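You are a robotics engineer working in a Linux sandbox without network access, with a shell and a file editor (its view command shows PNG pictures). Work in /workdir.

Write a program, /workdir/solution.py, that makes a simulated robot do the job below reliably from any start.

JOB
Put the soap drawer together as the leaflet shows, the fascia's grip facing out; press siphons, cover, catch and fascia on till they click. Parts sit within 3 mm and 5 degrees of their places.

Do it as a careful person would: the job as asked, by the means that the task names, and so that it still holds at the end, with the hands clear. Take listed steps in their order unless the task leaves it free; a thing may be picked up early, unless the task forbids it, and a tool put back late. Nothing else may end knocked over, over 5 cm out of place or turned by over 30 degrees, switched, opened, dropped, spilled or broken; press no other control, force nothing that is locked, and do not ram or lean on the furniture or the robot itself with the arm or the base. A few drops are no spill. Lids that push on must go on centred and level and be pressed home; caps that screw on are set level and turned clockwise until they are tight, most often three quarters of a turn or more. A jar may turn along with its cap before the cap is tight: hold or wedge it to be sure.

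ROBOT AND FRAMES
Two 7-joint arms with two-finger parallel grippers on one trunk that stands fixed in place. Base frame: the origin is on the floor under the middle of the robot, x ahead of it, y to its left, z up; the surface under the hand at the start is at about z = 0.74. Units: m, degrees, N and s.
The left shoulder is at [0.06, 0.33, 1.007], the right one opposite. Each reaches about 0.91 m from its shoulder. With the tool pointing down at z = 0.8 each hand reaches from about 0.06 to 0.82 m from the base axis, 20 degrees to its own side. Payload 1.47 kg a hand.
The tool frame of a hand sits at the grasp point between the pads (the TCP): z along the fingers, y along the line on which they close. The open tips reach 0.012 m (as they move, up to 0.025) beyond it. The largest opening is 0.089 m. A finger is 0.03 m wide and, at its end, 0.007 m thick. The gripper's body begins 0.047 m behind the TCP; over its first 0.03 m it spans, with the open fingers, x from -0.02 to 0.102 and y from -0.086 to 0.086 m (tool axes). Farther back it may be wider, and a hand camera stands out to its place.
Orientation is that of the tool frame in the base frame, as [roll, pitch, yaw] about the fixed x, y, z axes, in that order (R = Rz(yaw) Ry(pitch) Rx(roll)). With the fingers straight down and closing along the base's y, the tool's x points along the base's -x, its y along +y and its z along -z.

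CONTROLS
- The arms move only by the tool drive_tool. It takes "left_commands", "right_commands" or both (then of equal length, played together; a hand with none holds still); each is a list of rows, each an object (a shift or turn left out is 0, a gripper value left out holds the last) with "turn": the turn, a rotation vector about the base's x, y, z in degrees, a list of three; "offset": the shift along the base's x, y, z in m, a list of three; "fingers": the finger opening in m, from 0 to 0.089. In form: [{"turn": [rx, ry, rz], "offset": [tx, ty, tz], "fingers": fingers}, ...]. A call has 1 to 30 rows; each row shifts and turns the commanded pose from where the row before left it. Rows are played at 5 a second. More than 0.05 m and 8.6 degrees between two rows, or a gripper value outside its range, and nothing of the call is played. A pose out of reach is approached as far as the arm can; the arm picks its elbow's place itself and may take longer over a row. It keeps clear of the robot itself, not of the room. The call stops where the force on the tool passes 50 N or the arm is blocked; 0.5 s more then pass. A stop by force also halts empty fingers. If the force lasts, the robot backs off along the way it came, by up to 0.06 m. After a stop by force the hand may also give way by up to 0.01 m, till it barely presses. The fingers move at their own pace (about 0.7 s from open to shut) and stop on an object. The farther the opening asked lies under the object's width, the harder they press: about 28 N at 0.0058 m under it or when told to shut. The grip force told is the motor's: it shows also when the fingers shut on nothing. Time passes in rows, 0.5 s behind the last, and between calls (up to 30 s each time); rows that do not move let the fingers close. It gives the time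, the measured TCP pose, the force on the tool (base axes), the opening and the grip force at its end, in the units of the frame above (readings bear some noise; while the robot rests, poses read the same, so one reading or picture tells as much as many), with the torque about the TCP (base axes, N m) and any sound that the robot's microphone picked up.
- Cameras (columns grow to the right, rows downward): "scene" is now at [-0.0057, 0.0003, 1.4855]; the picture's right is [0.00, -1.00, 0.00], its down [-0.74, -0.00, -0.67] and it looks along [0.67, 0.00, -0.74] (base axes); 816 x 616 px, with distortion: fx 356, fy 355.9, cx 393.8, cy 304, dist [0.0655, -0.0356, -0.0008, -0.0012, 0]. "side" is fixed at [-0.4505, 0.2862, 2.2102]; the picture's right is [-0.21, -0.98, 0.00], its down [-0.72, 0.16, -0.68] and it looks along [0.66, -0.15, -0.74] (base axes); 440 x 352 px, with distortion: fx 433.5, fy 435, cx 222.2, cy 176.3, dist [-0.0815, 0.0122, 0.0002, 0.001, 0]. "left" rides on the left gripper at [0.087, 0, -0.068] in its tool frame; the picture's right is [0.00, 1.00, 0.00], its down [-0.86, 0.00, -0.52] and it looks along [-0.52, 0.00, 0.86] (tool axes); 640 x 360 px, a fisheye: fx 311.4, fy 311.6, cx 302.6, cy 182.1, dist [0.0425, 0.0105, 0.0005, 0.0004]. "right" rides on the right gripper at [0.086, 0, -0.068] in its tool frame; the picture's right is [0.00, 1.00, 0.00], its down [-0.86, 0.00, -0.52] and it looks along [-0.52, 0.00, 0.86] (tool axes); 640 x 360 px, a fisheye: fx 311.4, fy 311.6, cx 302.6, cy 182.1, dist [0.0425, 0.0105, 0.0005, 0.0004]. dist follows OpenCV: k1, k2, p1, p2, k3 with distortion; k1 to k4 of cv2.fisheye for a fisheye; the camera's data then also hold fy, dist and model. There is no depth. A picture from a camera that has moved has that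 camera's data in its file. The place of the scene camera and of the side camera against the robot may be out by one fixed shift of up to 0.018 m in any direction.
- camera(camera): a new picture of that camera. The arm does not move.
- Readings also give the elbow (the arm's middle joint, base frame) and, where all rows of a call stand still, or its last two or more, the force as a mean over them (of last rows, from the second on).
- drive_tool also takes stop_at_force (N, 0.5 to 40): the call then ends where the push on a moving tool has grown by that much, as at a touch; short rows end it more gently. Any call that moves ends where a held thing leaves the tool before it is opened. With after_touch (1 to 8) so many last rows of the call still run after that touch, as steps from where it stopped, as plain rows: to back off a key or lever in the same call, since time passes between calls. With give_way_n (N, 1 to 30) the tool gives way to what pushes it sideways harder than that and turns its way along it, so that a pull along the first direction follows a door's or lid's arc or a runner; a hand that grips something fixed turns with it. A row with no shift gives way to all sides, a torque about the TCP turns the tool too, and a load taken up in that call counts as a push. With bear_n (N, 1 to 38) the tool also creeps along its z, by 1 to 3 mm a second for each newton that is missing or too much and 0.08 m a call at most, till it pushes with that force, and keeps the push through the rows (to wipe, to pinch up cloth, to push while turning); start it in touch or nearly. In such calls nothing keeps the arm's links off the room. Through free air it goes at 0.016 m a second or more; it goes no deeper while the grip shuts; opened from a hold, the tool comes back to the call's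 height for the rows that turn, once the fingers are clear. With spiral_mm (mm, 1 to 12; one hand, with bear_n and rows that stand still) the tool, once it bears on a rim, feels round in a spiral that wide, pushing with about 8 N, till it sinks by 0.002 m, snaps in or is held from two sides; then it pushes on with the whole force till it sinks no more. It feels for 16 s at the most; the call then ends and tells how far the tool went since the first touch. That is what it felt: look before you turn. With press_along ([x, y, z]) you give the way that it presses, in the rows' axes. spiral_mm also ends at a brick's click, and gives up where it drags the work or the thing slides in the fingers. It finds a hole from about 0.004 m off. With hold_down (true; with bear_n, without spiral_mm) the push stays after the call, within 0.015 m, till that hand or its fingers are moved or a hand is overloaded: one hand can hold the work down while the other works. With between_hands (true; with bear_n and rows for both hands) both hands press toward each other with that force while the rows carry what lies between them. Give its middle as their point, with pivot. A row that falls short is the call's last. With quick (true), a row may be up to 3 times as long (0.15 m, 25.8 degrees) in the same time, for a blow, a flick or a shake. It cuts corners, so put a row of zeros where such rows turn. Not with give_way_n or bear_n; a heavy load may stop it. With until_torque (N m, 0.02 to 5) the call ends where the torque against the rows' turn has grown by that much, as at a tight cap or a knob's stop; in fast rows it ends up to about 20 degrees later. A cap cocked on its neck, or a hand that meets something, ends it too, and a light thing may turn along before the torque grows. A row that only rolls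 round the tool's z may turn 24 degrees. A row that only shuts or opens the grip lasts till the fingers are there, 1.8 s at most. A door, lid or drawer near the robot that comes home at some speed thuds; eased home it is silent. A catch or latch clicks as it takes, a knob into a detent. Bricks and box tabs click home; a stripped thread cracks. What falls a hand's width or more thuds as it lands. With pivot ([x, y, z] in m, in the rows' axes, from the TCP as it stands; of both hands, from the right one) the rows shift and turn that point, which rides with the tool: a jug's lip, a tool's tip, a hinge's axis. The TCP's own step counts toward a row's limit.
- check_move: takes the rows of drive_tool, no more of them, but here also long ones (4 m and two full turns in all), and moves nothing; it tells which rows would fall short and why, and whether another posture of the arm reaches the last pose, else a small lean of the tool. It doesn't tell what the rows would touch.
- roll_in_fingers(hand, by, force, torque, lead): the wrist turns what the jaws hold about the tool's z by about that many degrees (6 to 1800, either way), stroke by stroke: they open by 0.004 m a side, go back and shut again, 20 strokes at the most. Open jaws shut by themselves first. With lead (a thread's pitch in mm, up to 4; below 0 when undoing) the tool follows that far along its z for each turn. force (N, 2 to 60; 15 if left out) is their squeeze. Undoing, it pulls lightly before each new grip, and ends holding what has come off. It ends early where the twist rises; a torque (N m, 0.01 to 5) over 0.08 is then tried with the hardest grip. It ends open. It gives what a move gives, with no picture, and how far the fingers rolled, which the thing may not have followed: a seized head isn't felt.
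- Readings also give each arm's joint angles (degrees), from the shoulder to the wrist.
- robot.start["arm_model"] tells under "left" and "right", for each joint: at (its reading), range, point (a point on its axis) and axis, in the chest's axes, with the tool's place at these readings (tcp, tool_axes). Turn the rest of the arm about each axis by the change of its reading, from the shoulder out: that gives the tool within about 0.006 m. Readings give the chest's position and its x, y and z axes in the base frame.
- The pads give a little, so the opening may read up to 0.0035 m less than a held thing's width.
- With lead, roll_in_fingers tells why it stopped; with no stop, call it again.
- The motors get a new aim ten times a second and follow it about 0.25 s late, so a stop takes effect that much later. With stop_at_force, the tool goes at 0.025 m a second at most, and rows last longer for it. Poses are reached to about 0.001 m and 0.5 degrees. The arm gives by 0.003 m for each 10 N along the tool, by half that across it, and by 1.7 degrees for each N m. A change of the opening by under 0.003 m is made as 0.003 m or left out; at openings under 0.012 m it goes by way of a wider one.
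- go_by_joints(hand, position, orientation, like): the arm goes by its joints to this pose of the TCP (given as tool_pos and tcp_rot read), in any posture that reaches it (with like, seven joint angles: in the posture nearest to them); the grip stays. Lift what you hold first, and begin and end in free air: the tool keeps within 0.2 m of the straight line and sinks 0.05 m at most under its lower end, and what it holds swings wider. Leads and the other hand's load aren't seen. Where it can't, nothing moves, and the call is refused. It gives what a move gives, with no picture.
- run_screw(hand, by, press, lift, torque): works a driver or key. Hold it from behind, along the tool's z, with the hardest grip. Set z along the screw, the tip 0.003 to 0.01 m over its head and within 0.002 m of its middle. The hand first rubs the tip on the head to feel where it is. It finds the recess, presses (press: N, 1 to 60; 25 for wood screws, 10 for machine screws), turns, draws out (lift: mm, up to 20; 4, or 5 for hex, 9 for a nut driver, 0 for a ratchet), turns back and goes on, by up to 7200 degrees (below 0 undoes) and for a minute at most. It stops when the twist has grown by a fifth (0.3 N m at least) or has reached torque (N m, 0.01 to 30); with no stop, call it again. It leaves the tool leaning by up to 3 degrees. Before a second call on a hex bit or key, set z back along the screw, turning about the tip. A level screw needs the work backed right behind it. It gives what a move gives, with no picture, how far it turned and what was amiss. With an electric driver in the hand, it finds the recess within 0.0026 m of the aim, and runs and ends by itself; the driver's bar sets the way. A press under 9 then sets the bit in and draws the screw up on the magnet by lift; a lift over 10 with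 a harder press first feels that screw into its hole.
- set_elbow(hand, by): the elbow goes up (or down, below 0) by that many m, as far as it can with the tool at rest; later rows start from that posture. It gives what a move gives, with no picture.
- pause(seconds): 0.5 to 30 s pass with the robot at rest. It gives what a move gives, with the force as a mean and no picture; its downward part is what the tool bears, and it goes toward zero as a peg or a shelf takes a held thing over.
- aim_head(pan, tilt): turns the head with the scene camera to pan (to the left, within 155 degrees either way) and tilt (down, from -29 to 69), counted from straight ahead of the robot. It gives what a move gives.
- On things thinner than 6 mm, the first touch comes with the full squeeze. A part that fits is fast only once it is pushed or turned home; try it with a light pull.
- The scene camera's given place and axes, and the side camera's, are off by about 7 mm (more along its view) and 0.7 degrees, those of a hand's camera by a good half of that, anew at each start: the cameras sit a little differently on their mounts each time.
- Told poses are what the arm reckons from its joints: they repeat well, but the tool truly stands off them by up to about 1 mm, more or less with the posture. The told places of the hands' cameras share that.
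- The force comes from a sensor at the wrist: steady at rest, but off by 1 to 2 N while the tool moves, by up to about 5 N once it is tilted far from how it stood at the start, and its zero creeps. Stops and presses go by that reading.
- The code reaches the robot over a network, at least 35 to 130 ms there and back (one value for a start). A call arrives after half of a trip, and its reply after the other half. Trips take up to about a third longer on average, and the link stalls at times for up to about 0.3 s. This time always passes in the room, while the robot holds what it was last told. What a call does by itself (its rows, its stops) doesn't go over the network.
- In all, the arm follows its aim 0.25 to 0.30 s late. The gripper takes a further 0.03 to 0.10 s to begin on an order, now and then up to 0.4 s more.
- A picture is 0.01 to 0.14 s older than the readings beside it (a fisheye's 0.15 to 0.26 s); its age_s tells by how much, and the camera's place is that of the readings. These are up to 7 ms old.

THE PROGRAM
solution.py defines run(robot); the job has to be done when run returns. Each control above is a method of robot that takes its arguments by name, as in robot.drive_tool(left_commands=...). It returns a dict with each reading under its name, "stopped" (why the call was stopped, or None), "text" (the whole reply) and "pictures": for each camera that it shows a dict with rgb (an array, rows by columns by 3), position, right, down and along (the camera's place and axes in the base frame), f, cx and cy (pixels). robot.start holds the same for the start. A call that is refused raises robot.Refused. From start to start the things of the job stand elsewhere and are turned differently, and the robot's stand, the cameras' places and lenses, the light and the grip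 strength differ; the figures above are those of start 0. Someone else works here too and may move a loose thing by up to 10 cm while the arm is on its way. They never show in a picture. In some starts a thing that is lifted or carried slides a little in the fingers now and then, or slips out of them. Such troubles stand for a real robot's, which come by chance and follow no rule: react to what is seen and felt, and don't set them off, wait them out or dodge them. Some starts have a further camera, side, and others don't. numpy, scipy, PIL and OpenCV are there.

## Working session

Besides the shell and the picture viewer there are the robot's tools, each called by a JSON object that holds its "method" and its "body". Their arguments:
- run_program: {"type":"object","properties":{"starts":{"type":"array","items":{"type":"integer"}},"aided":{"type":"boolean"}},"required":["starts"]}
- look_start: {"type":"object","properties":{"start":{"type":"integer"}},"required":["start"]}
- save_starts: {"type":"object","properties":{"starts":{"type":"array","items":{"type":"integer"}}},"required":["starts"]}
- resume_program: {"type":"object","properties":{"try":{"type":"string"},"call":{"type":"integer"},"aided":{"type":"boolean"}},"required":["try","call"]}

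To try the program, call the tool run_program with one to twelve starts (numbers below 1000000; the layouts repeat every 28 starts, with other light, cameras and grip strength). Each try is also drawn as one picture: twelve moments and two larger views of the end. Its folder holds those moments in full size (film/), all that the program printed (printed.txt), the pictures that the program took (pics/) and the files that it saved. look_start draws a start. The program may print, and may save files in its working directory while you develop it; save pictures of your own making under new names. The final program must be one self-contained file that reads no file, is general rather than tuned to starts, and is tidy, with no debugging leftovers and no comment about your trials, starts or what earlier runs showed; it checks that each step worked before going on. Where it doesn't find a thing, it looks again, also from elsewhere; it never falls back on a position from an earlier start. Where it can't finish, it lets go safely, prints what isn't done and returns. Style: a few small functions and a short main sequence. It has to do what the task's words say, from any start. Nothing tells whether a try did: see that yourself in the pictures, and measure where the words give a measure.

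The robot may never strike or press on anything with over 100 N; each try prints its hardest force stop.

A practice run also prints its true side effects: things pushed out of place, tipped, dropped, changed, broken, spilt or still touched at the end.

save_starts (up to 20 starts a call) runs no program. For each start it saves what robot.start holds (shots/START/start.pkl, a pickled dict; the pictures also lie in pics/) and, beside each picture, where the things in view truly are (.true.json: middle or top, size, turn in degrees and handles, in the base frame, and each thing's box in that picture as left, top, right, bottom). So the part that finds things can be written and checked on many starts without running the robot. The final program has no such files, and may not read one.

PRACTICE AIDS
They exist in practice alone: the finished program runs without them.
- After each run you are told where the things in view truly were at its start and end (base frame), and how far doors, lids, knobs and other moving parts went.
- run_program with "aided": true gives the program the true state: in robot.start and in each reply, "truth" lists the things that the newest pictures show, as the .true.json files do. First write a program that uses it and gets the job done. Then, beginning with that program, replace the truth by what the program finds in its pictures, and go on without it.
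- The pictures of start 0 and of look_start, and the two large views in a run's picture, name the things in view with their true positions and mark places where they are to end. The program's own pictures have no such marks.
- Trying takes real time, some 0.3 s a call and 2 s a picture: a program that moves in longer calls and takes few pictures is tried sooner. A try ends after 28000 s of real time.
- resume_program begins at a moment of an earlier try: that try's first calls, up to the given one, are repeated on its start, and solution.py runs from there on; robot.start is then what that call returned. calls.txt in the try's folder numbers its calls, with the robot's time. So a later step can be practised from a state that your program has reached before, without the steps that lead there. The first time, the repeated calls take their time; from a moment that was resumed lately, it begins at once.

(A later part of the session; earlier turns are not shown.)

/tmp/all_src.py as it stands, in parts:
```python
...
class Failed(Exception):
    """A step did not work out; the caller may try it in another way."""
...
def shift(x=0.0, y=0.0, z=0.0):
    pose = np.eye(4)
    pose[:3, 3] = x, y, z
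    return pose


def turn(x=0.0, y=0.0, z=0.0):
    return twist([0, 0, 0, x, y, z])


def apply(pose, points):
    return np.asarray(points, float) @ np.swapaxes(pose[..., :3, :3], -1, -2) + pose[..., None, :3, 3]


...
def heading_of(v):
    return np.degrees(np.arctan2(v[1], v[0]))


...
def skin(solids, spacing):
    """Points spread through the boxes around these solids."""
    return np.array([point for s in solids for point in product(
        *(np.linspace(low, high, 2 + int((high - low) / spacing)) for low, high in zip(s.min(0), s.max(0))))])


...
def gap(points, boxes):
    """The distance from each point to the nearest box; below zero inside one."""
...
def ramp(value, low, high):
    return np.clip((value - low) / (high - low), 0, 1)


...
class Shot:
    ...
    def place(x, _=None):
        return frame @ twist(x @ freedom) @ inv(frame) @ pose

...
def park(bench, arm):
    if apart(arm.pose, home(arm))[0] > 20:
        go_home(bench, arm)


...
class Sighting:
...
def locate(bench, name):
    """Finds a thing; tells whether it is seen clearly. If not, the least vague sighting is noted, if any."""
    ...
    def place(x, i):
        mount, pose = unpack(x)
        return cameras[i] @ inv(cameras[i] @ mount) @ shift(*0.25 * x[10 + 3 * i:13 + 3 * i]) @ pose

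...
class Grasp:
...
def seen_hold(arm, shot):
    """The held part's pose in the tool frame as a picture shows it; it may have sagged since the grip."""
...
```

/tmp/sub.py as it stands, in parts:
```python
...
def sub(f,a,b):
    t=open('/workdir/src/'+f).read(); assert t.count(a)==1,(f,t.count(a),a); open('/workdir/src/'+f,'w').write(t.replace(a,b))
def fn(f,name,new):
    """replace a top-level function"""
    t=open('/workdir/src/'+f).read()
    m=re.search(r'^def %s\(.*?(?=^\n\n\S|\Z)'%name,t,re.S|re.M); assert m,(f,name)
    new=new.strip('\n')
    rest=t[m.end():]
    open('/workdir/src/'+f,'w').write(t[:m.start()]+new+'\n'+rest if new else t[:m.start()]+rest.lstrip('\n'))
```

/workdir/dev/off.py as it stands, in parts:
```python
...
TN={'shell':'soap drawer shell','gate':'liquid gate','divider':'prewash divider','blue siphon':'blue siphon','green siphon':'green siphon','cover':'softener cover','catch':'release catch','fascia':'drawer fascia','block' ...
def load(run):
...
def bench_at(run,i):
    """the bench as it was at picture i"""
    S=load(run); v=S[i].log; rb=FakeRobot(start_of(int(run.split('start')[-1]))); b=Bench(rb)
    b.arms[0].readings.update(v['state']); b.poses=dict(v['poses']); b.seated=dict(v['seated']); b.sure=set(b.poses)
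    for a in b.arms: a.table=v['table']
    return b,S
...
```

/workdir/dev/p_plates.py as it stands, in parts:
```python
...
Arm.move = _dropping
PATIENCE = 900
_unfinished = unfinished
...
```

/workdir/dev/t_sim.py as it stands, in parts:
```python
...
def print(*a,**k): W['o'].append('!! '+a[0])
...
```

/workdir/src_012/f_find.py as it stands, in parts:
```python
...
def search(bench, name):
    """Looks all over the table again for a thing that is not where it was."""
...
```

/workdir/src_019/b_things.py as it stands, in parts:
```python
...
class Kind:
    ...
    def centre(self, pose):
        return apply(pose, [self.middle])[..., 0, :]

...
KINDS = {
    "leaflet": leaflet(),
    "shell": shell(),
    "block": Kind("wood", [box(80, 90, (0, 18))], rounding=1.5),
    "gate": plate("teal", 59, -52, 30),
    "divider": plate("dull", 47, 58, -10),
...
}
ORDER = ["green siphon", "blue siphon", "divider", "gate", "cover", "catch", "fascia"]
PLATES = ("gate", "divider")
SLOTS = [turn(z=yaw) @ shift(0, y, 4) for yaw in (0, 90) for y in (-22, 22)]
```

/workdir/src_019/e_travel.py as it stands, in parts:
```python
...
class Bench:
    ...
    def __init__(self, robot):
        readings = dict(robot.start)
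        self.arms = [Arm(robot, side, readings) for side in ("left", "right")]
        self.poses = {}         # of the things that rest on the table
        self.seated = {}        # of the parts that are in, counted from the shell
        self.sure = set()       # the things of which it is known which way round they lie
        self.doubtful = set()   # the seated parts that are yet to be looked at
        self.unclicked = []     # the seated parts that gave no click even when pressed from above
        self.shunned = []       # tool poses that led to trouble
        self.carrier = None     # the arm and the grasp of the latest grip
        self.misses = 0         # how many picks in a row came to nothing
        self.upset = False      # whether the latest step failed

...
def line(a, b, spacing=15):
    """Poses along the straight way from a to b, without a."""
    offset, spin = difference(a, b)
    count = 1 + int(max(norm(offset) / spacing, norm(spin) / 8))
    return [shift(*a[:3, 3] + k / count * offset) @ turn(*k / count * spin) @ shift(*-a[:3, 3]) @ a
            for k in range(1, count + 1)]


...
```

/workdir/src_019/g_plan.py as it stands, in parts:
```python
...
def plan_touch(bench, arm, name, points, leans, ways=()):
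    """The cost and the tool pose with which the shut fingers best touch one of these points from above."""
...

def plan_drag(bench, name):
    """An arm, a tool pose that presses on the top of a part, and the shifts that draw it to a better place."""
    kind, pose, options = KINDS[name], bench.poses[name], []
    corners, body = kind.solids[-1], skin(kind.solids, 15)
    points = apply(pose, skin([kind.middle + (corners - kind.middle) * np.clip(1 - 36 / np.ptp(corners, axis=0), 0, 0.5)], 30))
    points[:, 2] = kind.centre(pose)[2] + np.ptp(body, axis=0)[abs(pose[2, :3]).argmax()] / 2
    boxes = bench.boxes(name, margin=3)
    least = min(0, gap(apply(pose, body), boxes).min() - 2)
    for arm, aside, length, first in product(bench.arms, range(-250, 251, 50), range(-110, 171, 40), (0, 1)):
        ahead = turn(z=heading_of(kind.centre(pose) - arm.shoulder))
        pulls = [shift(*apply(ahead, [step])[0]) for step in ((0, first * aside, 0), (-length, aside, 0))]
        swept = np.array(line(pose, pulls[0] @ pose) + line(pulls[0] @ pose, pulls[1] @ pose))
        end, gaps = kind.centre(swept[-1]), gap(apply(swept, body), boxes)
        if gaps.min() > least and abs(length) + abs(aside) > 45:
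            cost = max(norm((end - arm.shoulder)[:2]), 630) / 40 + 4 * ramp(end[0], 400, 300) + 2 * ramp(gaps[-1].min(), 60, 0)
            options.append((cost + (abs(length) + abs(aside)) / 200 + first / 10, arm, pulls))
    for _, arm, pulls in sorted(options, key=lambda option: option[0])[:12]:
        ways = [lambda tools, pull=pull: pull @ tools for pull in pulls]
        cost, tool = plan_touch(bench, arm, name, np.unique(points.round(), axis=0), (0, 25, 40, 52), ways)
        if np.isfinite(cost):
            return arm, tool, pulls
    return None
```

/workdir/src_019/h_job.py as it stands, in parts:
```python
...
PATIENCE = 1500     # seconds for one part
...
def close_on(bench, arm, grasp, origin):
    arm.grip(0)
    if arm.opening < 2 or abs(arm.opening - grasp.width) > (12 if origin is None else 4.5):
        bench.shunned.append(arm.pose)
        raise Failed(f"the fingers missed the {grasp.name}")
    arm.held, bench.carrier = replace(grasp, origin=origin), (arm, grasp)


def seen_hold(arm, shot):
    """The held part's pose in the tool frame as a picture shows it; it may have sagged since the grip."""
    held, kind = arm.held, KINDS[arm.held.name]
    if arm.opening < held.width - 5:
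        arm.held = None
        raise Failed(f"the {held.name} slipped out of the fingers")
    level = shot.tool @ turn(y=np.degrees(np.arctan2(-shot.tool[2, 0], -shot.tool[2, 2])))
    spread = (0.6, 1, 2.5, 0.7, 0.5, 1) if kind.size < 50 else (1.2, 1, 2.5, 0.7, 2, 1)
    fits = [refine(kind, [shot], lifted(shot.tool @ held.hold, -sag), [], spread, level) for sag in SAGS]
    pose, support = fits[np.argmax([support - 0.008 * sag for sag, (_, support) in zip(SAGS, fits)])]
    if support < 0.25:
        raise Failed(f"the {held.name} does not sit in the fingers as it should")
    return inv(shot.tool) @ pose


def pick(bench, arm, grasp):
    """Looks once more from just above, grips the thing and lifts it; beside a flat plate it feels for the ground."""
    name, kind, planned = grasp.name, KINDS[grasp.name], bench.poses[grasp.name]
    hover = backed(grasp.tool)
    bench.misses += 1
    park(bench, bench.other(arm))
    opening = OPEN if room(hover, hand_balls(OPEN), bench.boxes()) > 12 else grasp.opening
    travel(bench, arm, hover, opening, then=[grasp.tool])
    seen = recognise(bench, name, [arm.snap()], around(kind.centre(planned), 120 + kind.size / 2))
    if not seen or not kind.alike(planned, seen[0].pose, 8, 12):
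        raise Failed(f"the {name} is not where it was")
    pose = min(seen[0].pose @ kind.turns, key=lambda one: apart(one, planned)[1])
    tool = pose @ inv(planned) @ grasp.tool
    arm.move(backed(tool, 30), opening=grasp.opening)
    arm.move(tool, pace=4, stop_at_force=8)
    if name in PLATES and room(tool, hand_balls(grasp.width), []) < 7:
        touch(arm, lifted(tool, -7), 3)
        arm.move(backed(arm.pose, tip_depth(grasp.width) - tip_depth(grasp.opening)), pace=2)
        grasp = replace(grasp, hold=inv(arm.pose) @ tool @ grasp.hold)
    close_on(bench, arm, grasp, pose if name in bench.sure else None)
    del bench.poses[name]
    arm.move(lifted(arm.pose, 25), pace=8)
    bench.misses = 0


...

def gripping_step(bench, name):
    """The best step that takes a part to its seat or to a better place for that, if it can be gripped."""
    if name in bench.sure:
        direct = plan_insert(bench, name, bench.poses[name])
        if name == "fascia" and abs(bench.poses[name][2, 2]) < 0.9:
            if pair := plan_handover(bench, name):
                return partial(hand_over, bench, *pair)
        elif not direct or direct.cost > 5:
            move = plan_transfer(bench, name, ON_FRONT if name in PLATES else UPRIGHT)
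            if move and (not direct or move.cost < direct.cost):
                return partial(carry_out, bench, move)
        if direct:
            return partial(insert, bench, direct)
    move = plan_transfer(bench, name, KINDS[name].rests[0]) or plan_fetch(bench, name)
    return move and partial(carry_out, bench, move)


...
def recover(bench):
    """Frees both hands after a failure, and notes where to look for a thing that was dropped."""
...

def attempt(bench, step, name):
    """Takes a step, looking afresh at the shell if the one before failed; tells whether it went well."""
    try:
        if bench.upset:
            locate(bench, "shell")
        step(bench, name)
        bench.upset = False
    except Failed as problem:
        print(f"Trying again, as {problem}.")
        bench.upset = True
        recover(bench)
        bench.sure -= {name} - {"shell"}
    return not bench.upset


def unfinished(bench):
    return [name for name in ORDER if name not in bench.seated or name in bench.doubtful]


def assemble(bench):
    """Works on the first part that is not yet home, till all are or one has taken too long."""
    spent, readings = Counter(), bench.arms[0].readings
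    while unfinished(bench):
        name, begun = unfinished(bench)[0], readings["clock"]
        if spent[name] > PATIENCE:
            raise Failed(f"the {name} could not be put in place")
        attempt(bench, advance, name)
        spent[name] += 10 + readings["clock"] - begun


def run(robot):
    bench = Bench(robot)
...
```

View /tmp/a.png

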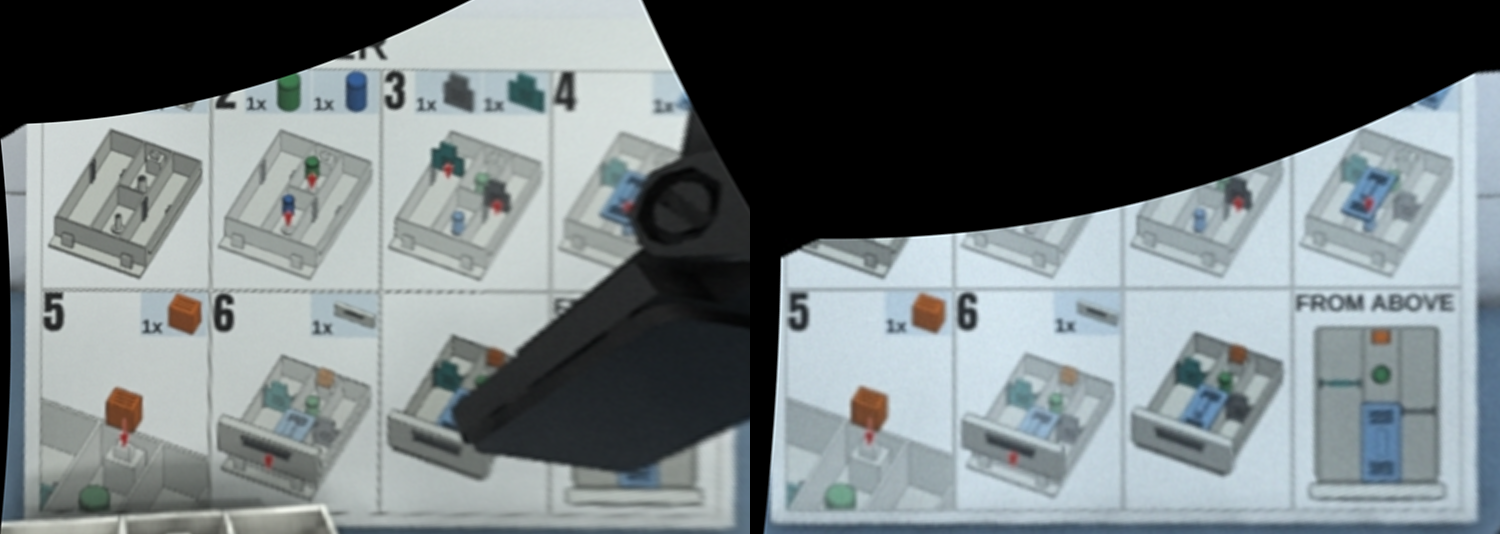

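```bash
cd /workdir; python3 - <<'EOF'
exec(open('/tmp/sub.py').read())
sub('b_things.py','ORDER = ["green siphon", "blue siphon", "divider", "gate", "cover", "catch", "fascia"]\n',
 'STEPS = [["green siphon", "blue siphon"], ["divider", "gate"], ["cover"], ["catch"], ["fascia"]]\nORDER = sum(STEPS, [])\n')
fn('h_job.py','assemble','''
def assemble(bench):
    """Works through the leaflet's steps; within a step it turns to the other part when one gives trouble."""
    spent, readings = Counter(), bench.arms[0].readings
    while left := unfinished(bench):
        step = next(step for step in STEPS if left[0] in step)
        name, begun = min((name for name in left if name in step), key=lambda name: spent[name] // 300), readings["clock"]
        if spent[name] > PATIENCE:
            raise Failed(f"the {name} could not be put in place")
        attempt(bench, advance, name)
        spent[name] += 10 + readings["clock"] - begun
''')
fn('h_job.py','attempt','''
def attempt(bench, step, name):
    """Takes a step, looking afresh at the shell if the one before failed; tells whether it went well."""
    try:
        if bench.upset:
            locate(bench, "shell")
        bench.tried = []
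        step(bench, name)
        bench.upset = False
    except Failed as problem:
        print(f"Trying again, as {problem}.")
        bench.upset = True
        bench.shunned += bench.tried
        recover(bench)
        bench.sure -= {name} - {"shell"}
    return not bench.upset
''')
sub('h_job.py','''        bench.tried = []
        step(bench, name)
''','''        step(bench, name)
''')
sub('h_job.py','''    try:
        if bench.upset:
''','''    bench.tried = []
    try:
        if bench.upset:
''')
sub('h_job.py','''        bench.shunned.append(arm.pose)
''','')
sub('h_job.py','''    bench.misses += 1
''','''    bench.misses += 1
    bench.tried.append(grasp.tool)
''')
sub('e_travel.py','''        self.shunned = []       # tool poses that led to trouble
''','''        self.tried = []         # the tool poses at which the present step has reached for something
        self.shunned = []       # tool poses that led to trouble
''')
sub('h_job.py','''    level = shot.tool @''','''    if held.name in PLATES and abs(held.hold[2, 2]) < 0.9:
        kind = replace(kind, faces=[])      # seen edge on, its marks don't show
    level = shot.tool @''')
fn('g_plan.py','plan_drag','''
def plan_drag(bench, name):
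    """An arm, a tool pose that presses on the top of a part, and the shifts that draw it to a better place."""
    kind, pose, options = KINDS[name], bench.poses[name], []
    corners, body = kind.solids[-1], skin(kind.solids, 15)
    points = apply(pose, skin([kind.middle + (corners - kind.middle) * np.clip(1 - 36 / np.ptp(corners, axis=0), 0, 0.5)], 30))
    points[:, 2] = kind.centre(pose)[2] + np.ptp(body, axis=0)[abs(pose[2, :3]).argmax()] / 2
    boxes = bench.boxes(name, margin=3)
    least = np.minimum(0, [gap(apply(pose, body), [one]).min() - 1 for one in boxes])
    for arm, aside, length, first in product(bench.arms, range(-250, 251, 50), range(-110, 171, 40), (0, 1)):
        ahead = turn(z=heading_of(kind.centre(pose) - arm.shoulder))
        pulls = [shift(*apply(ahead, [step])[0]) for step in ((0, first * aside, 0), (-length, aside, 0))]
        swept = np.array(line(pose, pulls[0] @ pose) + line(pulls[0] @ pose, pulls[1] @ pose))
        end, gaps = kind.centre(swept[-1]), np.array([gap(apply(swept, body), [one]) for one in boxes])
        if (gaps.min((1, 2)) > least).all() and abs(length) + abs(aside) > 45:
            cost = max(norm((end - arm.shoulder)[:2]), 630) / 40 + 4 * ramp(end[0], 400, 300) + 2 * ramp(gaps[:, -1].min(), 60, 0)
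            options.append((cost + (abs(length) + abs(aside)) / 200 + first / 10, arm, pulls, swept[::-5] @ inv(pose)))
    for _, arm, pulls, stages in sorted(options, key=lambda option: option[0])[:12]:
        ways = [partial(np.matmul, stage) for stage in stages]
        cost, tool = plan_touch(bench, arm, name, np.unique(points.round(), axis=0), (0, 25, 40, 52), ways)
        if np.isfinite(cost):
            return arm, tool, pulls
    return None
''')
EOF
cd dev; python3 - <<'EOF'
exec(open('/workdir/dev/off.py').read())
import re
# drags of the practice runs, planned anew
for d in sorted(glob.glob('/workdir/runs/01[789]_*')):
    for l in open(d+'/log.txt'):
        m=re.search(r'\|p(\d+)\] DRAG (\w+(?: siphon)?) (\w+) \(.*\) (\[.*\])',l)
        if m:
            b,S=bench_at(d[14:],int(m[1])); name=m[2]
            if name not in b.poses: continue
            t=time.time(); p=plan_drag(b,name)
            print(d[14:],m[1],name,m[3][0],m[4],'->',p and (p[0].side[0],[q[:2,3].round() for q in p[2]]),'%.0fs'%(time.time()-t),flush=True)
EOF
```

```text
017_start119 41 fascia l [0. 0.] [-154.8 -124.2] -> ('l', [array([0., 0.]), array([-155., -125.])]) 4s
017_start121 41 fascia l [22.2 97.5] [-26.6 108.6] -> ('l', [array([22., 97.]), array([-26., 109.])]) 4s
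017_start127 47 fascia l [0. 0.] [-128.8  -17.5] -> ('l', [array([0., 0.]), array([-129.,  -18.])]) 4s
017_start128 80 fascia l [0. 0.] [-89.   13.6] -> ('l', [array([0., 0.]), array([-89.,  14.])]) 4s
017_start129 46 fascia l [0. 0.] [-169.1   17.7] -> ('l', [array([0., 0.]), array([-169.,   18.])]) 4s
018_start110 27 blue siphon l [0. 0.] [-126.   32.] -> ('l', [array([0., 0.]), array([-126.,   32.])]) 1s
018_start110 29 blue siphon l [0. 0.] [-126.2   31.2] -> ('l', [array([0., 0.]), array([-126.,   33.])]) 1s
018_start110 90 gate l [0. 0.] [-169.    18.1] -> ('l', [array([0., 0.]), array([-169.,   18.])]) 1s
018_start113 97 cover r [0. 0.] [  2. -51.] -> ('r', [array([0., 0.]), array([  2., -51.])]) 2s
018_start115 30 divider l [0. 0.] [-114.3   79.6] -> ('l', [array([0., 0.]), array([-114.,   80.])]) 1s
018_start131 74 divider r [0. 0.] [39.4 57.9] -> ('r', [array([0., 0.]), array([39., 58.])]) 1s
018_start131 88 divider l [0. 0.] [23.  45.5] -> ('l', [array([0., 0.]), array([23., 45.])]) 1s
018_start133 32 divider l [0. 0.] [-169.8   -7.9] -> ('l', [array([0., 0.]), array([-57., 148.])]) 1s
018_start133 161 gate r [0. 0.] [-126.9 -187.9] -> ('r', [array([0., 0.]), array([-202.,  102.])]) 1s
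018_start133 176 fascia l [0. 0.] [-129.2  101. ] -> ('l', [array([0., 0.]), array([-129.,  101.])]) 3s
018_start134 66 divider l [0. 0.] [ -4.1 174.9] -> ('l', [array([0., 0.]), array([-33., 130.])]) 1s
019_start110 39 divider l [0. 0.] [-124.8   36.5] -> ('l', [array([0., 0.]), array([-87.,  24.])]) 1s
019_start110 43 divider l [0. 0.] [-86.6  24.5] -> ('l', [array([0., 0.]), array([-87.,  24.])]) 1s
019_start110 46 divider l [0. 0.] [-86.6  24.5] -> ('l', [array([0., 0.]), array([-87.,  24.])]) 1s
019_start130 17 divider l [0. 0.] [-58.1 275.7] -> ('l', [array([0., 0.]), array([-75., -83.])]) 1s
019_start130 33 divider l [0. 0.] [-15.8  48.5] -> ('l', [array([0., 0.]), array([-16.,  48.])]) 1s
019_start130 49 divider l [0. 0.] [-18.5  47.5] -> ('l', [array([0., 0.]), array([-19.,  47.])]) 1s
019_start131 27 gate l [0. 0.] [-175.6   23.4] -> ('l', [array([0., 0.]), array([48., 33.])]) 1s
019_start131 32 gate l [0. 0.] [-175.7   23.4] -> ('l', [array([0., 0.]), array([48., 33.])]) 1s
019_start136 19 divider l [0. 0.] [-88.3  17.3] -> ('l', [array([0., 0.]), array([-88.,  17.])]) 1s
019_start138 17 divider l [0. 0.] [-124.5   37.3] -> ('l', [array([0., 0.]), array([-177.,    1.])]) 1s
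019_start140 19 divider l [0. 0.] [-49.4   8. ] -> ('l', [array([0., 0.]), array([-49.,   9.])]) 1s
019_start142 19 divider l [ 19.9 148.7] [ 49.6 144.7] -> ('l', [array([ 20., 149.]), array([ 50., 145.])]) 1s
019_start144 39 divider r [0. 0.] [ -73.4 -293.3] -> ('l', [array([0., 0.]), array([-47.,  16.])]) 1s
```

```bash
cd /workdir/dev; python3 - <<'EOF'
exec(open('/workdir/dev/off.py').read())
_r=refine; sup=[]
def refine(*a):
    r=_r(*a); sup.append(r[1]); return r
for d in sorted(glob.glob('/workdir/runs/019_*')):
    out=[]
    for i,s in enumerate(load(d)):
        h=s.log['held']
        if h and s.tag=='line_up' and abs(h[1][2,2])<0.9 and len(out)<4:
            a=s.arm; a.held=Grasp(h[0],None,h[1],a.opening,0,0); sup.clear()
            o=[o for o in s.log['truth'] if o['name']==TN[h[0]]]
            try:
                r=seen_hold(a,s); e=(KINDS[h[0]].centre(s.tool@r)-(np.array(o[0]['centre'])*1000-(0,0,740))).round() if o else ''
            except Failed: e='FAIL'
            out.append('%s%d %.2f %s'%(h[0][0],i,max(sup),e))
    print(d[-3:],' | '.join(out),flush=True)
EOF
```

```text
110 d50 0.54 [ 0.  1. -2.] | g69 0.12 FAIL | g85 0.69 [1. 1. 2.]
130 d57 0.72 [-2.  0.  1.] | d58 0.70 [-3.  1.  2.] | d59 0.62 [-3.  1.  0.] | d60 0.70 [-3. -0.  0.]
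131 g36 0.68 [ 1. -0. -3.]
136 d27 0.65 [1. 1. 1.] | g45 0.72 [ 0.  0. -2.]
137 d25 0.60 [ 1. -0. -1.] | g37 0.70 [ 0. -0.  2.]
138 d20 0.77 [-0.  1. -2.] | d37 0.66 [ 0. -0. -1.] | g42 0.63 [-1.  1.  1.]
139 d44 0.56 [ 3.  1. -0.] | g54 0.73 [-2. -0. -2.]
140 d22 0.61 [ 1. -0.  2.] | g35 0.41 [-0.  0.  0.] | g41 0.38 [-1.  0. -0.] | g47 0.38 [-1. -1.  2.]
141 d49 0.71 [1. 0. 1.] | g60 0.67 [ 2. -1.  1.]
142 d22 0.51 [-0.  0. -2.] | g35 0.72 [-1.  0. -2.]
143 d22 0.18 FAIL | d30 0.00 FAIL | d36 0.48 [ 2. -2. -0.] | g52 0.74 [-0.  1. -2.]
144 
```

```bash
cd /workdir; grep -l CRASH runs/01[5-9]_*/log.txt; python3 - <<'EOF'
exec(open('/tmp/sub.py').read())
sub('h_job.py','''        assemble(bench)
        for arm in bench.arms:
            park(bench, arm)
    except Failed as problem:
        print(f"Stopping, as {problem}.")
''','''        assemble(bench)
    except Failed as problem:
        print(f"Stopping, as {problem}.")
    for arm in bench.arms:
        with suppress(Failed):
            park(bench, arm)
''')
EOF
sed -i 's/^PATIENCE = 900/PATIENCE = 1200/' dev/p_plates.py; bash dev/build.sh dev/p_plates.py; rm -rf src_020; cp -r src src_020
```

```text
1952 solution.py
```

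{"method": "run_program", "body": {"starts": [130,140,144,145,146,147,148,149,150,151,152,153], "aided": true}}

```text
start 130: the program ran to its end; ended at 423 s after 235 calls; force stops 0; side effects: none; picture: runs/020_start130/film.png
truly, at the start (base frame, m): soap drawer shell middle [0.522, 0.023, 0.766], turned 2.0 degrees; liquid gate middle [0.689, 0.284, 0.778], turned -128.0 degrees; prewash divider middle [0.723, 0.256, 0.778], turned -128.0 degrees; blue siphon middle [0.693, 0.148, 0.75], turned -25.0 degrees; green siphon middle [0.775, 0.046, 0.752], turned 79.0 degrees; softener cover middle [0.719, -0.13, 0.753], turned -137.0 degrees; release catch middle [0.555, -0.181, 0.749], turned -106.0 degrees; drawer fascia middle [0.559, 0.272, 0.751], turned 86.0 degrees; slotted block middle [0.706, 0.27, 0.749], turned -38.0 degrees
truly, at the end (base frame, m): soap drawer shell middle [0.522, 0.024, 0.766], turned 2.0 degrees; liquid gate middle [0.469, 0.065, 0.778], turned 2.0 degrees; prewash divider middle [0.58, 0.028, 0.778], turned 2.0 degrees; blue siphon middle [0.719, 0.189, 0.75], turned -69.0 degrees; green siphon middle [0.775, 0.046, 0.752], turned 79.0 degrees; softener cover middle [0.719, -0.13, 0.753], turned -137.0 degrees; release catch middle [0.555, -0.181, 0.749], turned -106.0 degrees; drawer fascia middle [0.559, 0.272, 0.751], turned 86.0 degrees
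Trying again, as the divider was dropped for practice.
Trying again, as the gate was dropped for practice.
The soap drawer is together.

start 140: the program ran to its end; ended at 531 s after 271 calls; force stops 0; side effects: none; picture: runs/020_start140/film.png
truly, at the start (base frame, m): soap drawer shell middle [0.674, 0.087, 0.766], turned 92.0 degrees; liquid gate middle [0.599, 0.267, 0.778], turned -97.0 degrees; prewash divider middle [0.642, 0.262, 0.778], turned -97.0 degrees; blue siphon middle [0.543, -0.101, 0.75], turned 121.0 degrees; green siphon middle [0.587, -0.224, 0.752], turned 93.0 degrees; softener cover middle [0.73, -0.239, 0.753], turned -70.0 degrees; release catch middle [0.628, -0.114, 0.749], turned -177.0 degrees; drawer fascia middle [0.84, 0.292, 0.751], turned 91.0 degrees; slotted block middle [0.62, 0.264, 0.749], turned -7.0 degrees
truly, at the end (base frame, m): soap drawer shell middle [0.494, 0.062, 0.766], turned 91.0 degrees; liquid gate middle [0.453, 0.009, 0.778], turned 91.0 degrees; prewash divider middle [0.49, 0.12, 0.778], turned 91.0 degrees; blue siphon middle [0.543, -0.101, 0.75], turned 121.0 degrees; green siphon middle [0.587, -0.224, 0.752], turned 93.0 degrees; softener cover middle [0.73, -0.239, 0.753], turned -70.0 degrees; release catch middle [0.628, -0.114, 0.749], turned -177.0 degrees; drawer fascia middle [0.84, 0.292, 0.751], turned 91.0 degrees; slotted block middle [0.62, 0.264, 0.749], turned -7.0 degrees
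Trying again, as the divider was dropped for practice.
Trying again, as the gate was dropped for practice.
The soap drawer is together.

start 144: the program ran to its end; ended at 437 s after 239 calls; force stops 0; side effects: none; picture: runs/020_start144/film.png
truly, at the start (base frame, m): soap drawer shell middle [0.519, -0.038, 0.766], turned 152.0 degrees; liquid gate middle [0.578, 0.24, 0.778], turned -111.0 degrees; prewash divider middle [0.619, 0.225, 0.778], turned -111.0 degrees; blue siphon middle [0.736, 0.251, 0.75], turned -22.0 degrees; green siphon middle [0.492, -0.23, 0.752], turned 98.0 degrees; softener cover middle [0.726, -0.109, 0.753], turned -147.0 degrees; release catch middle [0.708, -0.243, 0.749], turned 91.0 degrees; drawer fascia middle [0.768, 0.074, 0.751], turned 67.0 degrees
truly, at the end (base frame, m): soap drawer shell middle [0.461, -0.054, 0.766], turned -119.0 degrees; liquid gate middle [0.523, -0.029, 0.778], turned -119.0 degrees; prewash divider middle [0.435, -0.106, 0.778], turned -119.0 degrees; blue siphon middle [0.736, 0.251, 0.75], turned -22.0 degrees; green siphon middle [0.492, -0.23, 0.752], turned 98.0 degrees; softener cover middle [0.726, -0.109, 0.753], turned -147.0 degrees; release catch middle [0.708, -0.243, 0.749], turned 91.0 degrees; drawer fascia middle [0.768, 0.074, 0.751], turned 67.0 degrees
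Trying again, as the divider was dropped for practice.
Trying again, as the gate was dropped for practice.
The soap drawer is together.

start 145: the program ran to its end; ended at 430 s after 249 calls; force stops 0; side effects: none; picture: runs/020_start145/film.png
truly, at the start (base frame, m): soap drawer shell middle [0.56, -0.001, 0.766], turned 107.0 degrees; liquid gate middle [0.65, 0.356, 0.778], turned -102.0 degrees; prewash divider middle [0.693, 0.348, 0.778], turned -102.0 degrees; blue siphon middle [0.603, 0.235, 0.75], turned -152.0 degrees; green siphon middle [0.677, -0.313, 0.752], turned 65.0 degrees; softener cover middle [0.539, -0.249, 0.753], turned -132.0 degrees; release catch middle [0.683, -0.188, 0.749], turned 19.0 degrees; drawer fascia middle [0.815, 0.237, 0.751], turned 31.0 degrees; soap drawer leaflet middle [0.921, -0.091, 0.873], turned -99.0 degrees
truly, at the end (base frame, m): soap drawer shell middle [0.56, -0.001, 0.766], turned 107.0 degrees; liquid gate middle [0.535, -0.063, 0.778], turned 107.0 degrees; prewash divider middle [0.541, 0.055, 0.778], turned 107.0 degrees; blue siphon middle [0.603, 0.235, 0.75], turned -152.0 degrees; green siphon middle [0.677, -0.313, 0.752], turned 65.0 degrees; softener cover middle [0.539, -0.249, 0.753], turned -132.0 degrees; release catch middle [0.683, -0.188, 0.749], turned 19.0 degrees; drawer fascia middle [0.815, 0.237, 0.751], turned 31.0 degrees; slotted block middle [0.672, 0.356, 0.749], turned -11.0 degrees
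Trying again, as the divider was dropped for practice.
Trying again, as the gate did not end in its seat.
The soap drawer is together.

start 146: the program ran to its end; ended at 687 s after 338 calls; force stops 0; side effects: none; picture: runs/020_start146/film.png
truly, at the start (base frame, m): soap drawer shell middle [0.628, -0.041, 0.766], turned -96.0 degrees; liquid gate middle [0.598, 0.123, 0.778], turned -66.0 degrees; prewash divider middle [0.638, 0.141, 0.778], turned -66.0 degrees; blue siphon middle [0.412, -0.013, 0.75], turned 147.0 degrees; green siphon middle [0.469, -0.217, 0.752], turned -75.0 degrees; softener cover middle [0.733, -0.24, 0.753], turned 134.0 degrees; release catch middle [0.551, -0.291, 0.749], turned -161.0 degrees; drawer fascia middle [0.857, 0.238, 0.751], turned 137.0 degrees; slotted block middle [0.618, 0.132, 0.749], turned 24.0 degrees
truly, at the end (base frame, m): soap drawer shell middle [0.57, 0.556, 0.766], turned 14.0 degrees; liquid gate middle [0.509, 0.584, 0.778], turned -165.0 degrees; prewash divider middle [0.626, 0.572, 0.778], turned -166.0 degrees; blue siphon middle [0.412, -0.013, 0.75], turned 147.0 degrees; green siphon middle [0.469, -0.217, 0.752], turned -75.0 degrees; softener cover middle [0.733, -0.24, 0.753], turned 134.0 degrees; release catch middle [0.551, -0.291, 0.749], turned -161.0 degrees; drawer fascia middle [0.857, 0.238, 0.751], turned 137.0 degrees
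Trying again, as the divider was dropped for practice.
Trying again, as the shell slipped out of the fingers.
Trying again, as the gate was dropped for practice.
The soap drawer is together.

start 147: the program ran to its end; ended at 368 s after 200 calls; force stops 0; side effects: none; picture: runs/020_start147/film.png
truly, at the start (base frame, m): soap drawer shell middle [0.426, -0.032, 0.766], turned -110.0 degrees; liquid gate middle [0.589, 0.259, 0.778], turned -77.0 degrees; prewash divider middle [0.632, 0.269, 0.778], turned -77.0 degrees; blue siphon middle [0.673, 0.07, 0.75], turned 164.0 degrees; green siphon middle [0.66, -0.095, 0.752], turned -28.0 degrees; softener cover middle [0.476, -0.298, 0.753], turned -80.0 degrees; release catch middle [0.655, -0.011, 0.749], turned 175.0 degrees; drawer fascia middle [0.808, 0.194, 0.751], turned -87.0 degrees; slotted block middle [0.611, 0.264, 0.749], turned 13.0 degrees
truly, at the end (base frame, m): soap drawer shell middle [0.426, -0.031, 0.766], turned -110.0 degrees; liquid gate middle [0.482, 0.003, 0.778], turned 70.0 degrees; prewash divider middle [0.408, -0.086, 0.778], turned -110.0 degrees; blue siphon middle [0.673, 0.07, 0.75], turned 164.0 degrees; green siphon middle [0.66, -0.095, 0.752], turned -28.0 degrees; softener cover middle [0.476, -0.298, 0.753], turned -80.0 degrees; release catch middle [0.655, -0.011, 0.749], turned 175.0 degrees; drawer fascia middle [0.808, 0.194, 0.751], turned -87.0 degrees; slotted block middle [0.61, 0.264, 0.749], turned 13.0 degrees
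Trying again, as the divider was dropped for practice.
Trying again, as the gate was dropped for practice.
The soap drawer is together.

start 148: the program ran to its end; ended at 467 s after 253 calls; force stops 0; side effects: none; picture: runs/020_start148/film.png
truly, at the start (base frame, m): soap drawer shell middle [0.697, 0.079, 0.766], turned 93.0 degrees; liquid gate middle [0.729, 0.244, 0.778], turned -85.0 degrees; prewash divider middle [0.773, 0.248, 0.778], turned -85.0 degrees; blue siphon middle [0.613, 0.288, 0.75], turned 145.0 degrees; green siphon middle [0.572, -0.214, 0.752], turned 152.0 degrees; softener cover middle [0.738, -0.108, 0.753], turned -55.0 degrees; release catch middle [0.521, -0.016, 0.749], turned -7.0 degrees; drawer fascia middle [0.441, 0.207, 0.751], turned -25.0 degrees; slotted block middle [0.751, 0.246, 0.749], turned 5.0 degrees
truly, at the end (base frame, m): soap drawer shell middle [0.432, -0.124, 0.766], turned 63.0 degrees; liquid gate middle [0.371, -0.152, 0.778], turned -117.0 degrees; prewash divider middle [0.456, -0.072, 0.778], turned 63.0 degrees; blue siphon middle [0.613, 0.288, 0.75], turned 145.0 degrees; green siphon middle [0.572, -0.214, 0.752], turned 152.0 degrees; softener cover middle [0.738, -0.108, 0.753], turned -55.0 degrees; release catch middle [0.513, -0.008, 0.749], turned -16.0 degrees; drawer fascia middle [0.441, 0.207, 0.751], turned -25.0 degrees
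Trying again, as the divider did not end in its seat.
Trying again, as the gate was dropped for practice.
The soap drawer is together.

start 149: the program ran to its end; ended at 1950 s after 1208 calls; force stops 0; side effects: none; picture: runs/020_start149/film.png
truly, at the start (base frame, m): soap drawer shell middle [0.565, 0.086, 0.766], turned -90.0 degrees; liquid gate middle [0.644, 0.421, 0.778], turned -101.0 degrees; prewash divider middle [0.687, 0.413, 0.778], turned -101.0 degrees; blue siphon middle [0.597, 0.289, 0.75], turned -123.0 degrees; green siphon middle [0.65, -0.083, 0.752], turned 176.0 degrees; softener cover middle [0.537, -0.113, 0.753], turned 24.0 degrees; release catch middle [0.441, -0.179, 0.749], turned -73.0 degrees; drawer fascia middle [0.76, 0.168, 0.751], turned 80.0 degrees; slotted block middle [0.665, 0.417, 0.749], turned -11.0 degrees
truly, at the end (base frame, m): soap drawer shell middle [0.434, 0.08, 0.766], turned -29.0 degrees; liquid gate middle [0.529, 0.482, 0.771], turned -33.0 degrees; prewash divider middle [0.618, 0.297, 0.743], turned -19.0 degrees; blue siphon middle [0.501, 0.338, 0.75], turned -28.0 degrees; green siphon middle [0.65, -0.083, 0.752], turned 176.0 degrees; softener cover middle [0.537, -0.113, 0.753], turned 24.0 degrees; release catch middle [0.441, -0.179, 0.749], turned -73.0 degrees; drawer fascia middle [0.76, 0.168, 0.751], turned 80.0 degrees; slotted block middle [0.665, 0.417, 0.749], turned -11.0 degrees
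Trying again, as the divider was dropped for practice.
Trying again, as the gate was dropped for practice.
Stopping, as the divider could not be put in place.
Not home: divider, gate

start 150: the program ran to its end; ended at 2215 s after 931 calls; force stops 0; side effects: none; picture: runs/020_start150/film.png
truly, at the start (base frame, m): soap drawer shell middle [0.453, 0.102, 0.766], turned 63.0 degrees; liquid gate middle [0.683, 0.278, 0.778], turned -103.0 degrees; prewash divider middle [0.726, 0.268, 0.778], turned -103.0 degrees; blue siphon middle [0.866, 0.289, 0.75], turned 160.0 degrees; green siphon middle [0.547, -0.082, 0.752], turned 137.0 degrees; softener cover middle [0.66, -0.299, 0.753], turned 7.0 degrees; release catch middle [0.459, -0.206, 0.749], turned 177.0 degrees; drawer fascia middle [0.475, 0.398, 0.751], turned 33.0 degrees
truly, at the end (base frame, m): soap drawer shell middle [0.446, 0.104, 0.766], turned 65.0 degrees; liquid gate middle [0.386, 0.075, 0.778], turned -115.0 degrees; prewash divider middle [0.727, 0.276, 0.771], turned -103.0 degrees; blue siphon middle [0.866, 0.289, 0.75], turned 160.0 degrees; green siphon middle [0.548, -0.078, 0.752], turned 45.0 degrees; softener cover middle [0.66, -0.299, 0.753], turned 7.0 degrees; release catch middle [0.459, -0.206, 0.749], turned 177.0 degrees; drawer fascia middle [0.528, 0.414, 0.751], turned 35.0 degrees
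Trying again, as the divider was dropped for practice.
Trying again, as the divider is not where it was.
Trying again, as the gate was dropped for practice.
Trying again, as the gate did not end in its seat.
Trying again, as the divider is not where it was.
Trying again, as the fingers missed the divider.
Trying again, as the gate slipped out of the fingers.
Stopping, as the divider could not be put in place.
Not home: divider

start 151: the program ran to its end; ended at 588 s after 368 calls; force stops 0; side effects: none; picture: runs/020_start151/film.png
truly, at the start (base frame, m): soap drawer shell middle [0.513, -0.057, 0.766], turned 2.0 degrees; liquid gate middle [0.53, 0.143, 0.778], turned -75.0 degrees; prewash divider middle [0.573, 0.154, 0.778], turned -75.0 degrees; blue siphon middle [0.592, 0.302, 0.75], turned 61.0 degrees; green siphon middle [0.65, -0.446, 0.752], turned -104.0 degrees; softener cover middle [0.708, -0.085, 0.753], turned -107.0 degrees; release catch middle [0.53, -0.322, 0.749], turned 156.0 degrees; drawer fascia middle [0.813, 0.187, 0.751], turned 50.0 degrees; slotted block middle [0.551, 0.148, 0.749], turned 15.0 degrees
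truly, at the end (base frame, m): soap drawer shell middle [0.447, -0.035, 0.766], turned 3.0 degrees; liquid gate middle [0.392, 0.005, 0.778], turned 3.0 degrees; prewash divider middle [0.505, -0.03, 0.778], turned -177.0 degrees; blue siphon middle [0.592, 0.302, 0.75], turned 61.0 degrees; green siphon middle [0.65, -0.446, 0.752], turned -104.0 degrees; softener cover middle [0.708, -0.085, 0.753], turned -107.0 degrees; release catch middle [0.53, -0.322, 0.749], turned 156.0 degrees; drawer fascia middle [0.813, 0.187, 0.751], turned 50.0 degrees
Trying again, as the divider was dropped for practice.
Trying again, as the shell is not where it was.
Trying again, as the divider does not go into its seat.
Trying again, as the gate was dropped for practice.
The soap drawer is together.

start 152: the program ran to its end; ended at 534 s after 292 calls; force stops 0; side effects: none; picture: runs/020_start152/film.png
truly, at the start (base frame, m): soap drawer shell middle [0.452, -0.001, 0.766], turned 96.0 degrees; liquid gate middle [0.609, 0.252, 0.778], turned -119.0 degrees; prewash divider middle [0.648, 0.231, 0.778], turned -119.0 degrees; blue siphon middle [0.917, 0.194, 0.75], turned -162.0 degrees; green siphon middle [0.354, -0.254, 0.752], turned 104.0 degrees; softener cover middle [0.678, -0.048, 0.753], turned -137.0 degrees; release catch middle [0.62, -0.18, 0.749], turned 58.0 degrees; drawer fascia middle [0.734, 0.294, 0.751], turned 108.0 degrees
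truly, at the end (base frame, m): soap drawer shell middle [0.451, -0.001, 0.766], turned 96.0 degrees; liquid gate middle [0.415, -0.057, 0.778], turned -84.0 degrees; prewash divider middle [0.442, 0.057, 0.778], turned 96.0 degrees; blue siphon middle [0.917, 0.194, 0.75], turned -162.0 degrees; green siphon middle [0.354, -0.254, 0.752], turned 104.0 degrees; softener cover middle [0.678, -0.048, 0.753], turned -137.0 degrees; release catch middle [0.62, -0.18, 0.749], turned 58.0 degrees; drawer fascia middle [0.734, 0.294, 0.751], turned 108.0 degrees
Trying again, as the divider was dropped for practice.
Trying again, as the divider does not sit in the fingers as it should.
Trying again, as the divider does not sit in the fingers as it should.
Trying again, as the gate was dropped for practice.
The soap drawer is together.

start 153: the program ran to its end; ended at 2577 s after 1069 calls; force stops 0; side effects: none; picture: runs/020_start153/film.png
truly, at the start (base frame, m): soap drawer shell middle [0.618, -0.02, 0.766], turned 179.0 degrees; liquid gate middle [0.696, 0.278, 0.778], turned -80.0 degrees; prewash divider middle [0.739, 0.286, 0.778], turned -80.0 degrees; blue siphon middle [0.775, 0.023, 0.75], turned -7.0 degrees; green siphon middle [0.489, -0.186, 0.752], turned 13.0 degrees; softener cover middle [0.748, -0.275, 0.753], turned -34.0 degrees; release catch middle [0.605, -0.214, 0.749], turned -102.0 degrees; drawer fascia middle [0.767, 0.188, 0.751], turned -156.0 degrees
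truly, at the end (base frame, m): soap drawer shell middle [0.372, 0.668, 0.766], turned 90.0 degrees; liquid gate middle [0.696, 0.278, 0.778], turned -80.0 degrees; prewash divider middle [0.433, 0.61, 0.747], turned 91.0 degrees; blue siphon middle [0.775, 0.023, 0.75], turned -7.0 degrees; green siphon middle [0.489, -0.186, 0.752], turned 13.0 degrees; softener cover middle [0.748, -0.275, 0.753], turned -34.0 degrees; release catch middle [0.605, -0.214, 0.749], turned -102.0 degrees; drawer fascia middle [0.767, 0.188, 0.751], turned -156.0 degrees
Trying again, as the divider did not end in its seat.
Trying again, as the divider was not felt.
Trying again, as the shell is not where it was.
Trying again, as the shell is not to be seen.
Trying again, as the shell is not to be seen.
Trying again, as the shell is not to be seen.
Trying again, as the shell is not to be seen.
Trying again, as the shell is not to be seen.
Trying again, as the shell is not to be seen.
Trying again, as the shell is not to be seen.
Trying again, as the shell is not to be seen.
Trying again, as the shell is not to be seen.
Trying again, as the shell is not to be seen.
Trying again, as the shell is not to be seen.
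Trying again, as the shell is not to be seen.
Trying again, as the shell is not to be seen.
Trying again, as the shell is not to be seen.
Trying again, as the shell is not to be seen.
Stopping, as the divider could not be put in place.
Not home: divider, gate
```

```bash
cd /workdir; ls; ls runs | tail -15; cat /tmp/k.sh; wc -l src/*.py
```

```text
__pycache__
dev
pics
runs
shots
solution.py
src
src_011
src_012
src_016
src_017
src_019
src_020
start0
019_start142
019_start143
019_start144
020_start130
020_start140
020_start144
020_start145
020_start146
020_start147
020_start148
020_start149
020_start150
020_start151
020_start152
020_start153
#!/bin/bash
# k.sh run start from-pattern lines
cut -c1-170 /workdir/runs/$1_start$2/log.txt | grep -v "see shell\|see block\|see leaflet\|mount\|refit line_up s0.[789]\|stopped: None\|as much as\|swing\|touch [0-9][0-9]N\|was dropped" | sed -E 's/^\[ *([0-9]+)\|c[0-9]+\|(p[0-9-]+)\] +/\1 \2 /; s/ +/ /g' | awk -v pat="$3" '$0~pat{p=1} p' | head -${4:-40}
  130 src/a_geometry.py
  112 src/b_things.py
  359 src/c_vision.py
  186 src/d_arm.py
  180 src/e_travel.py
  237 src/f_find.py
  290 src/g_plan.py
  344 src/h_job.py
 1838 total
```

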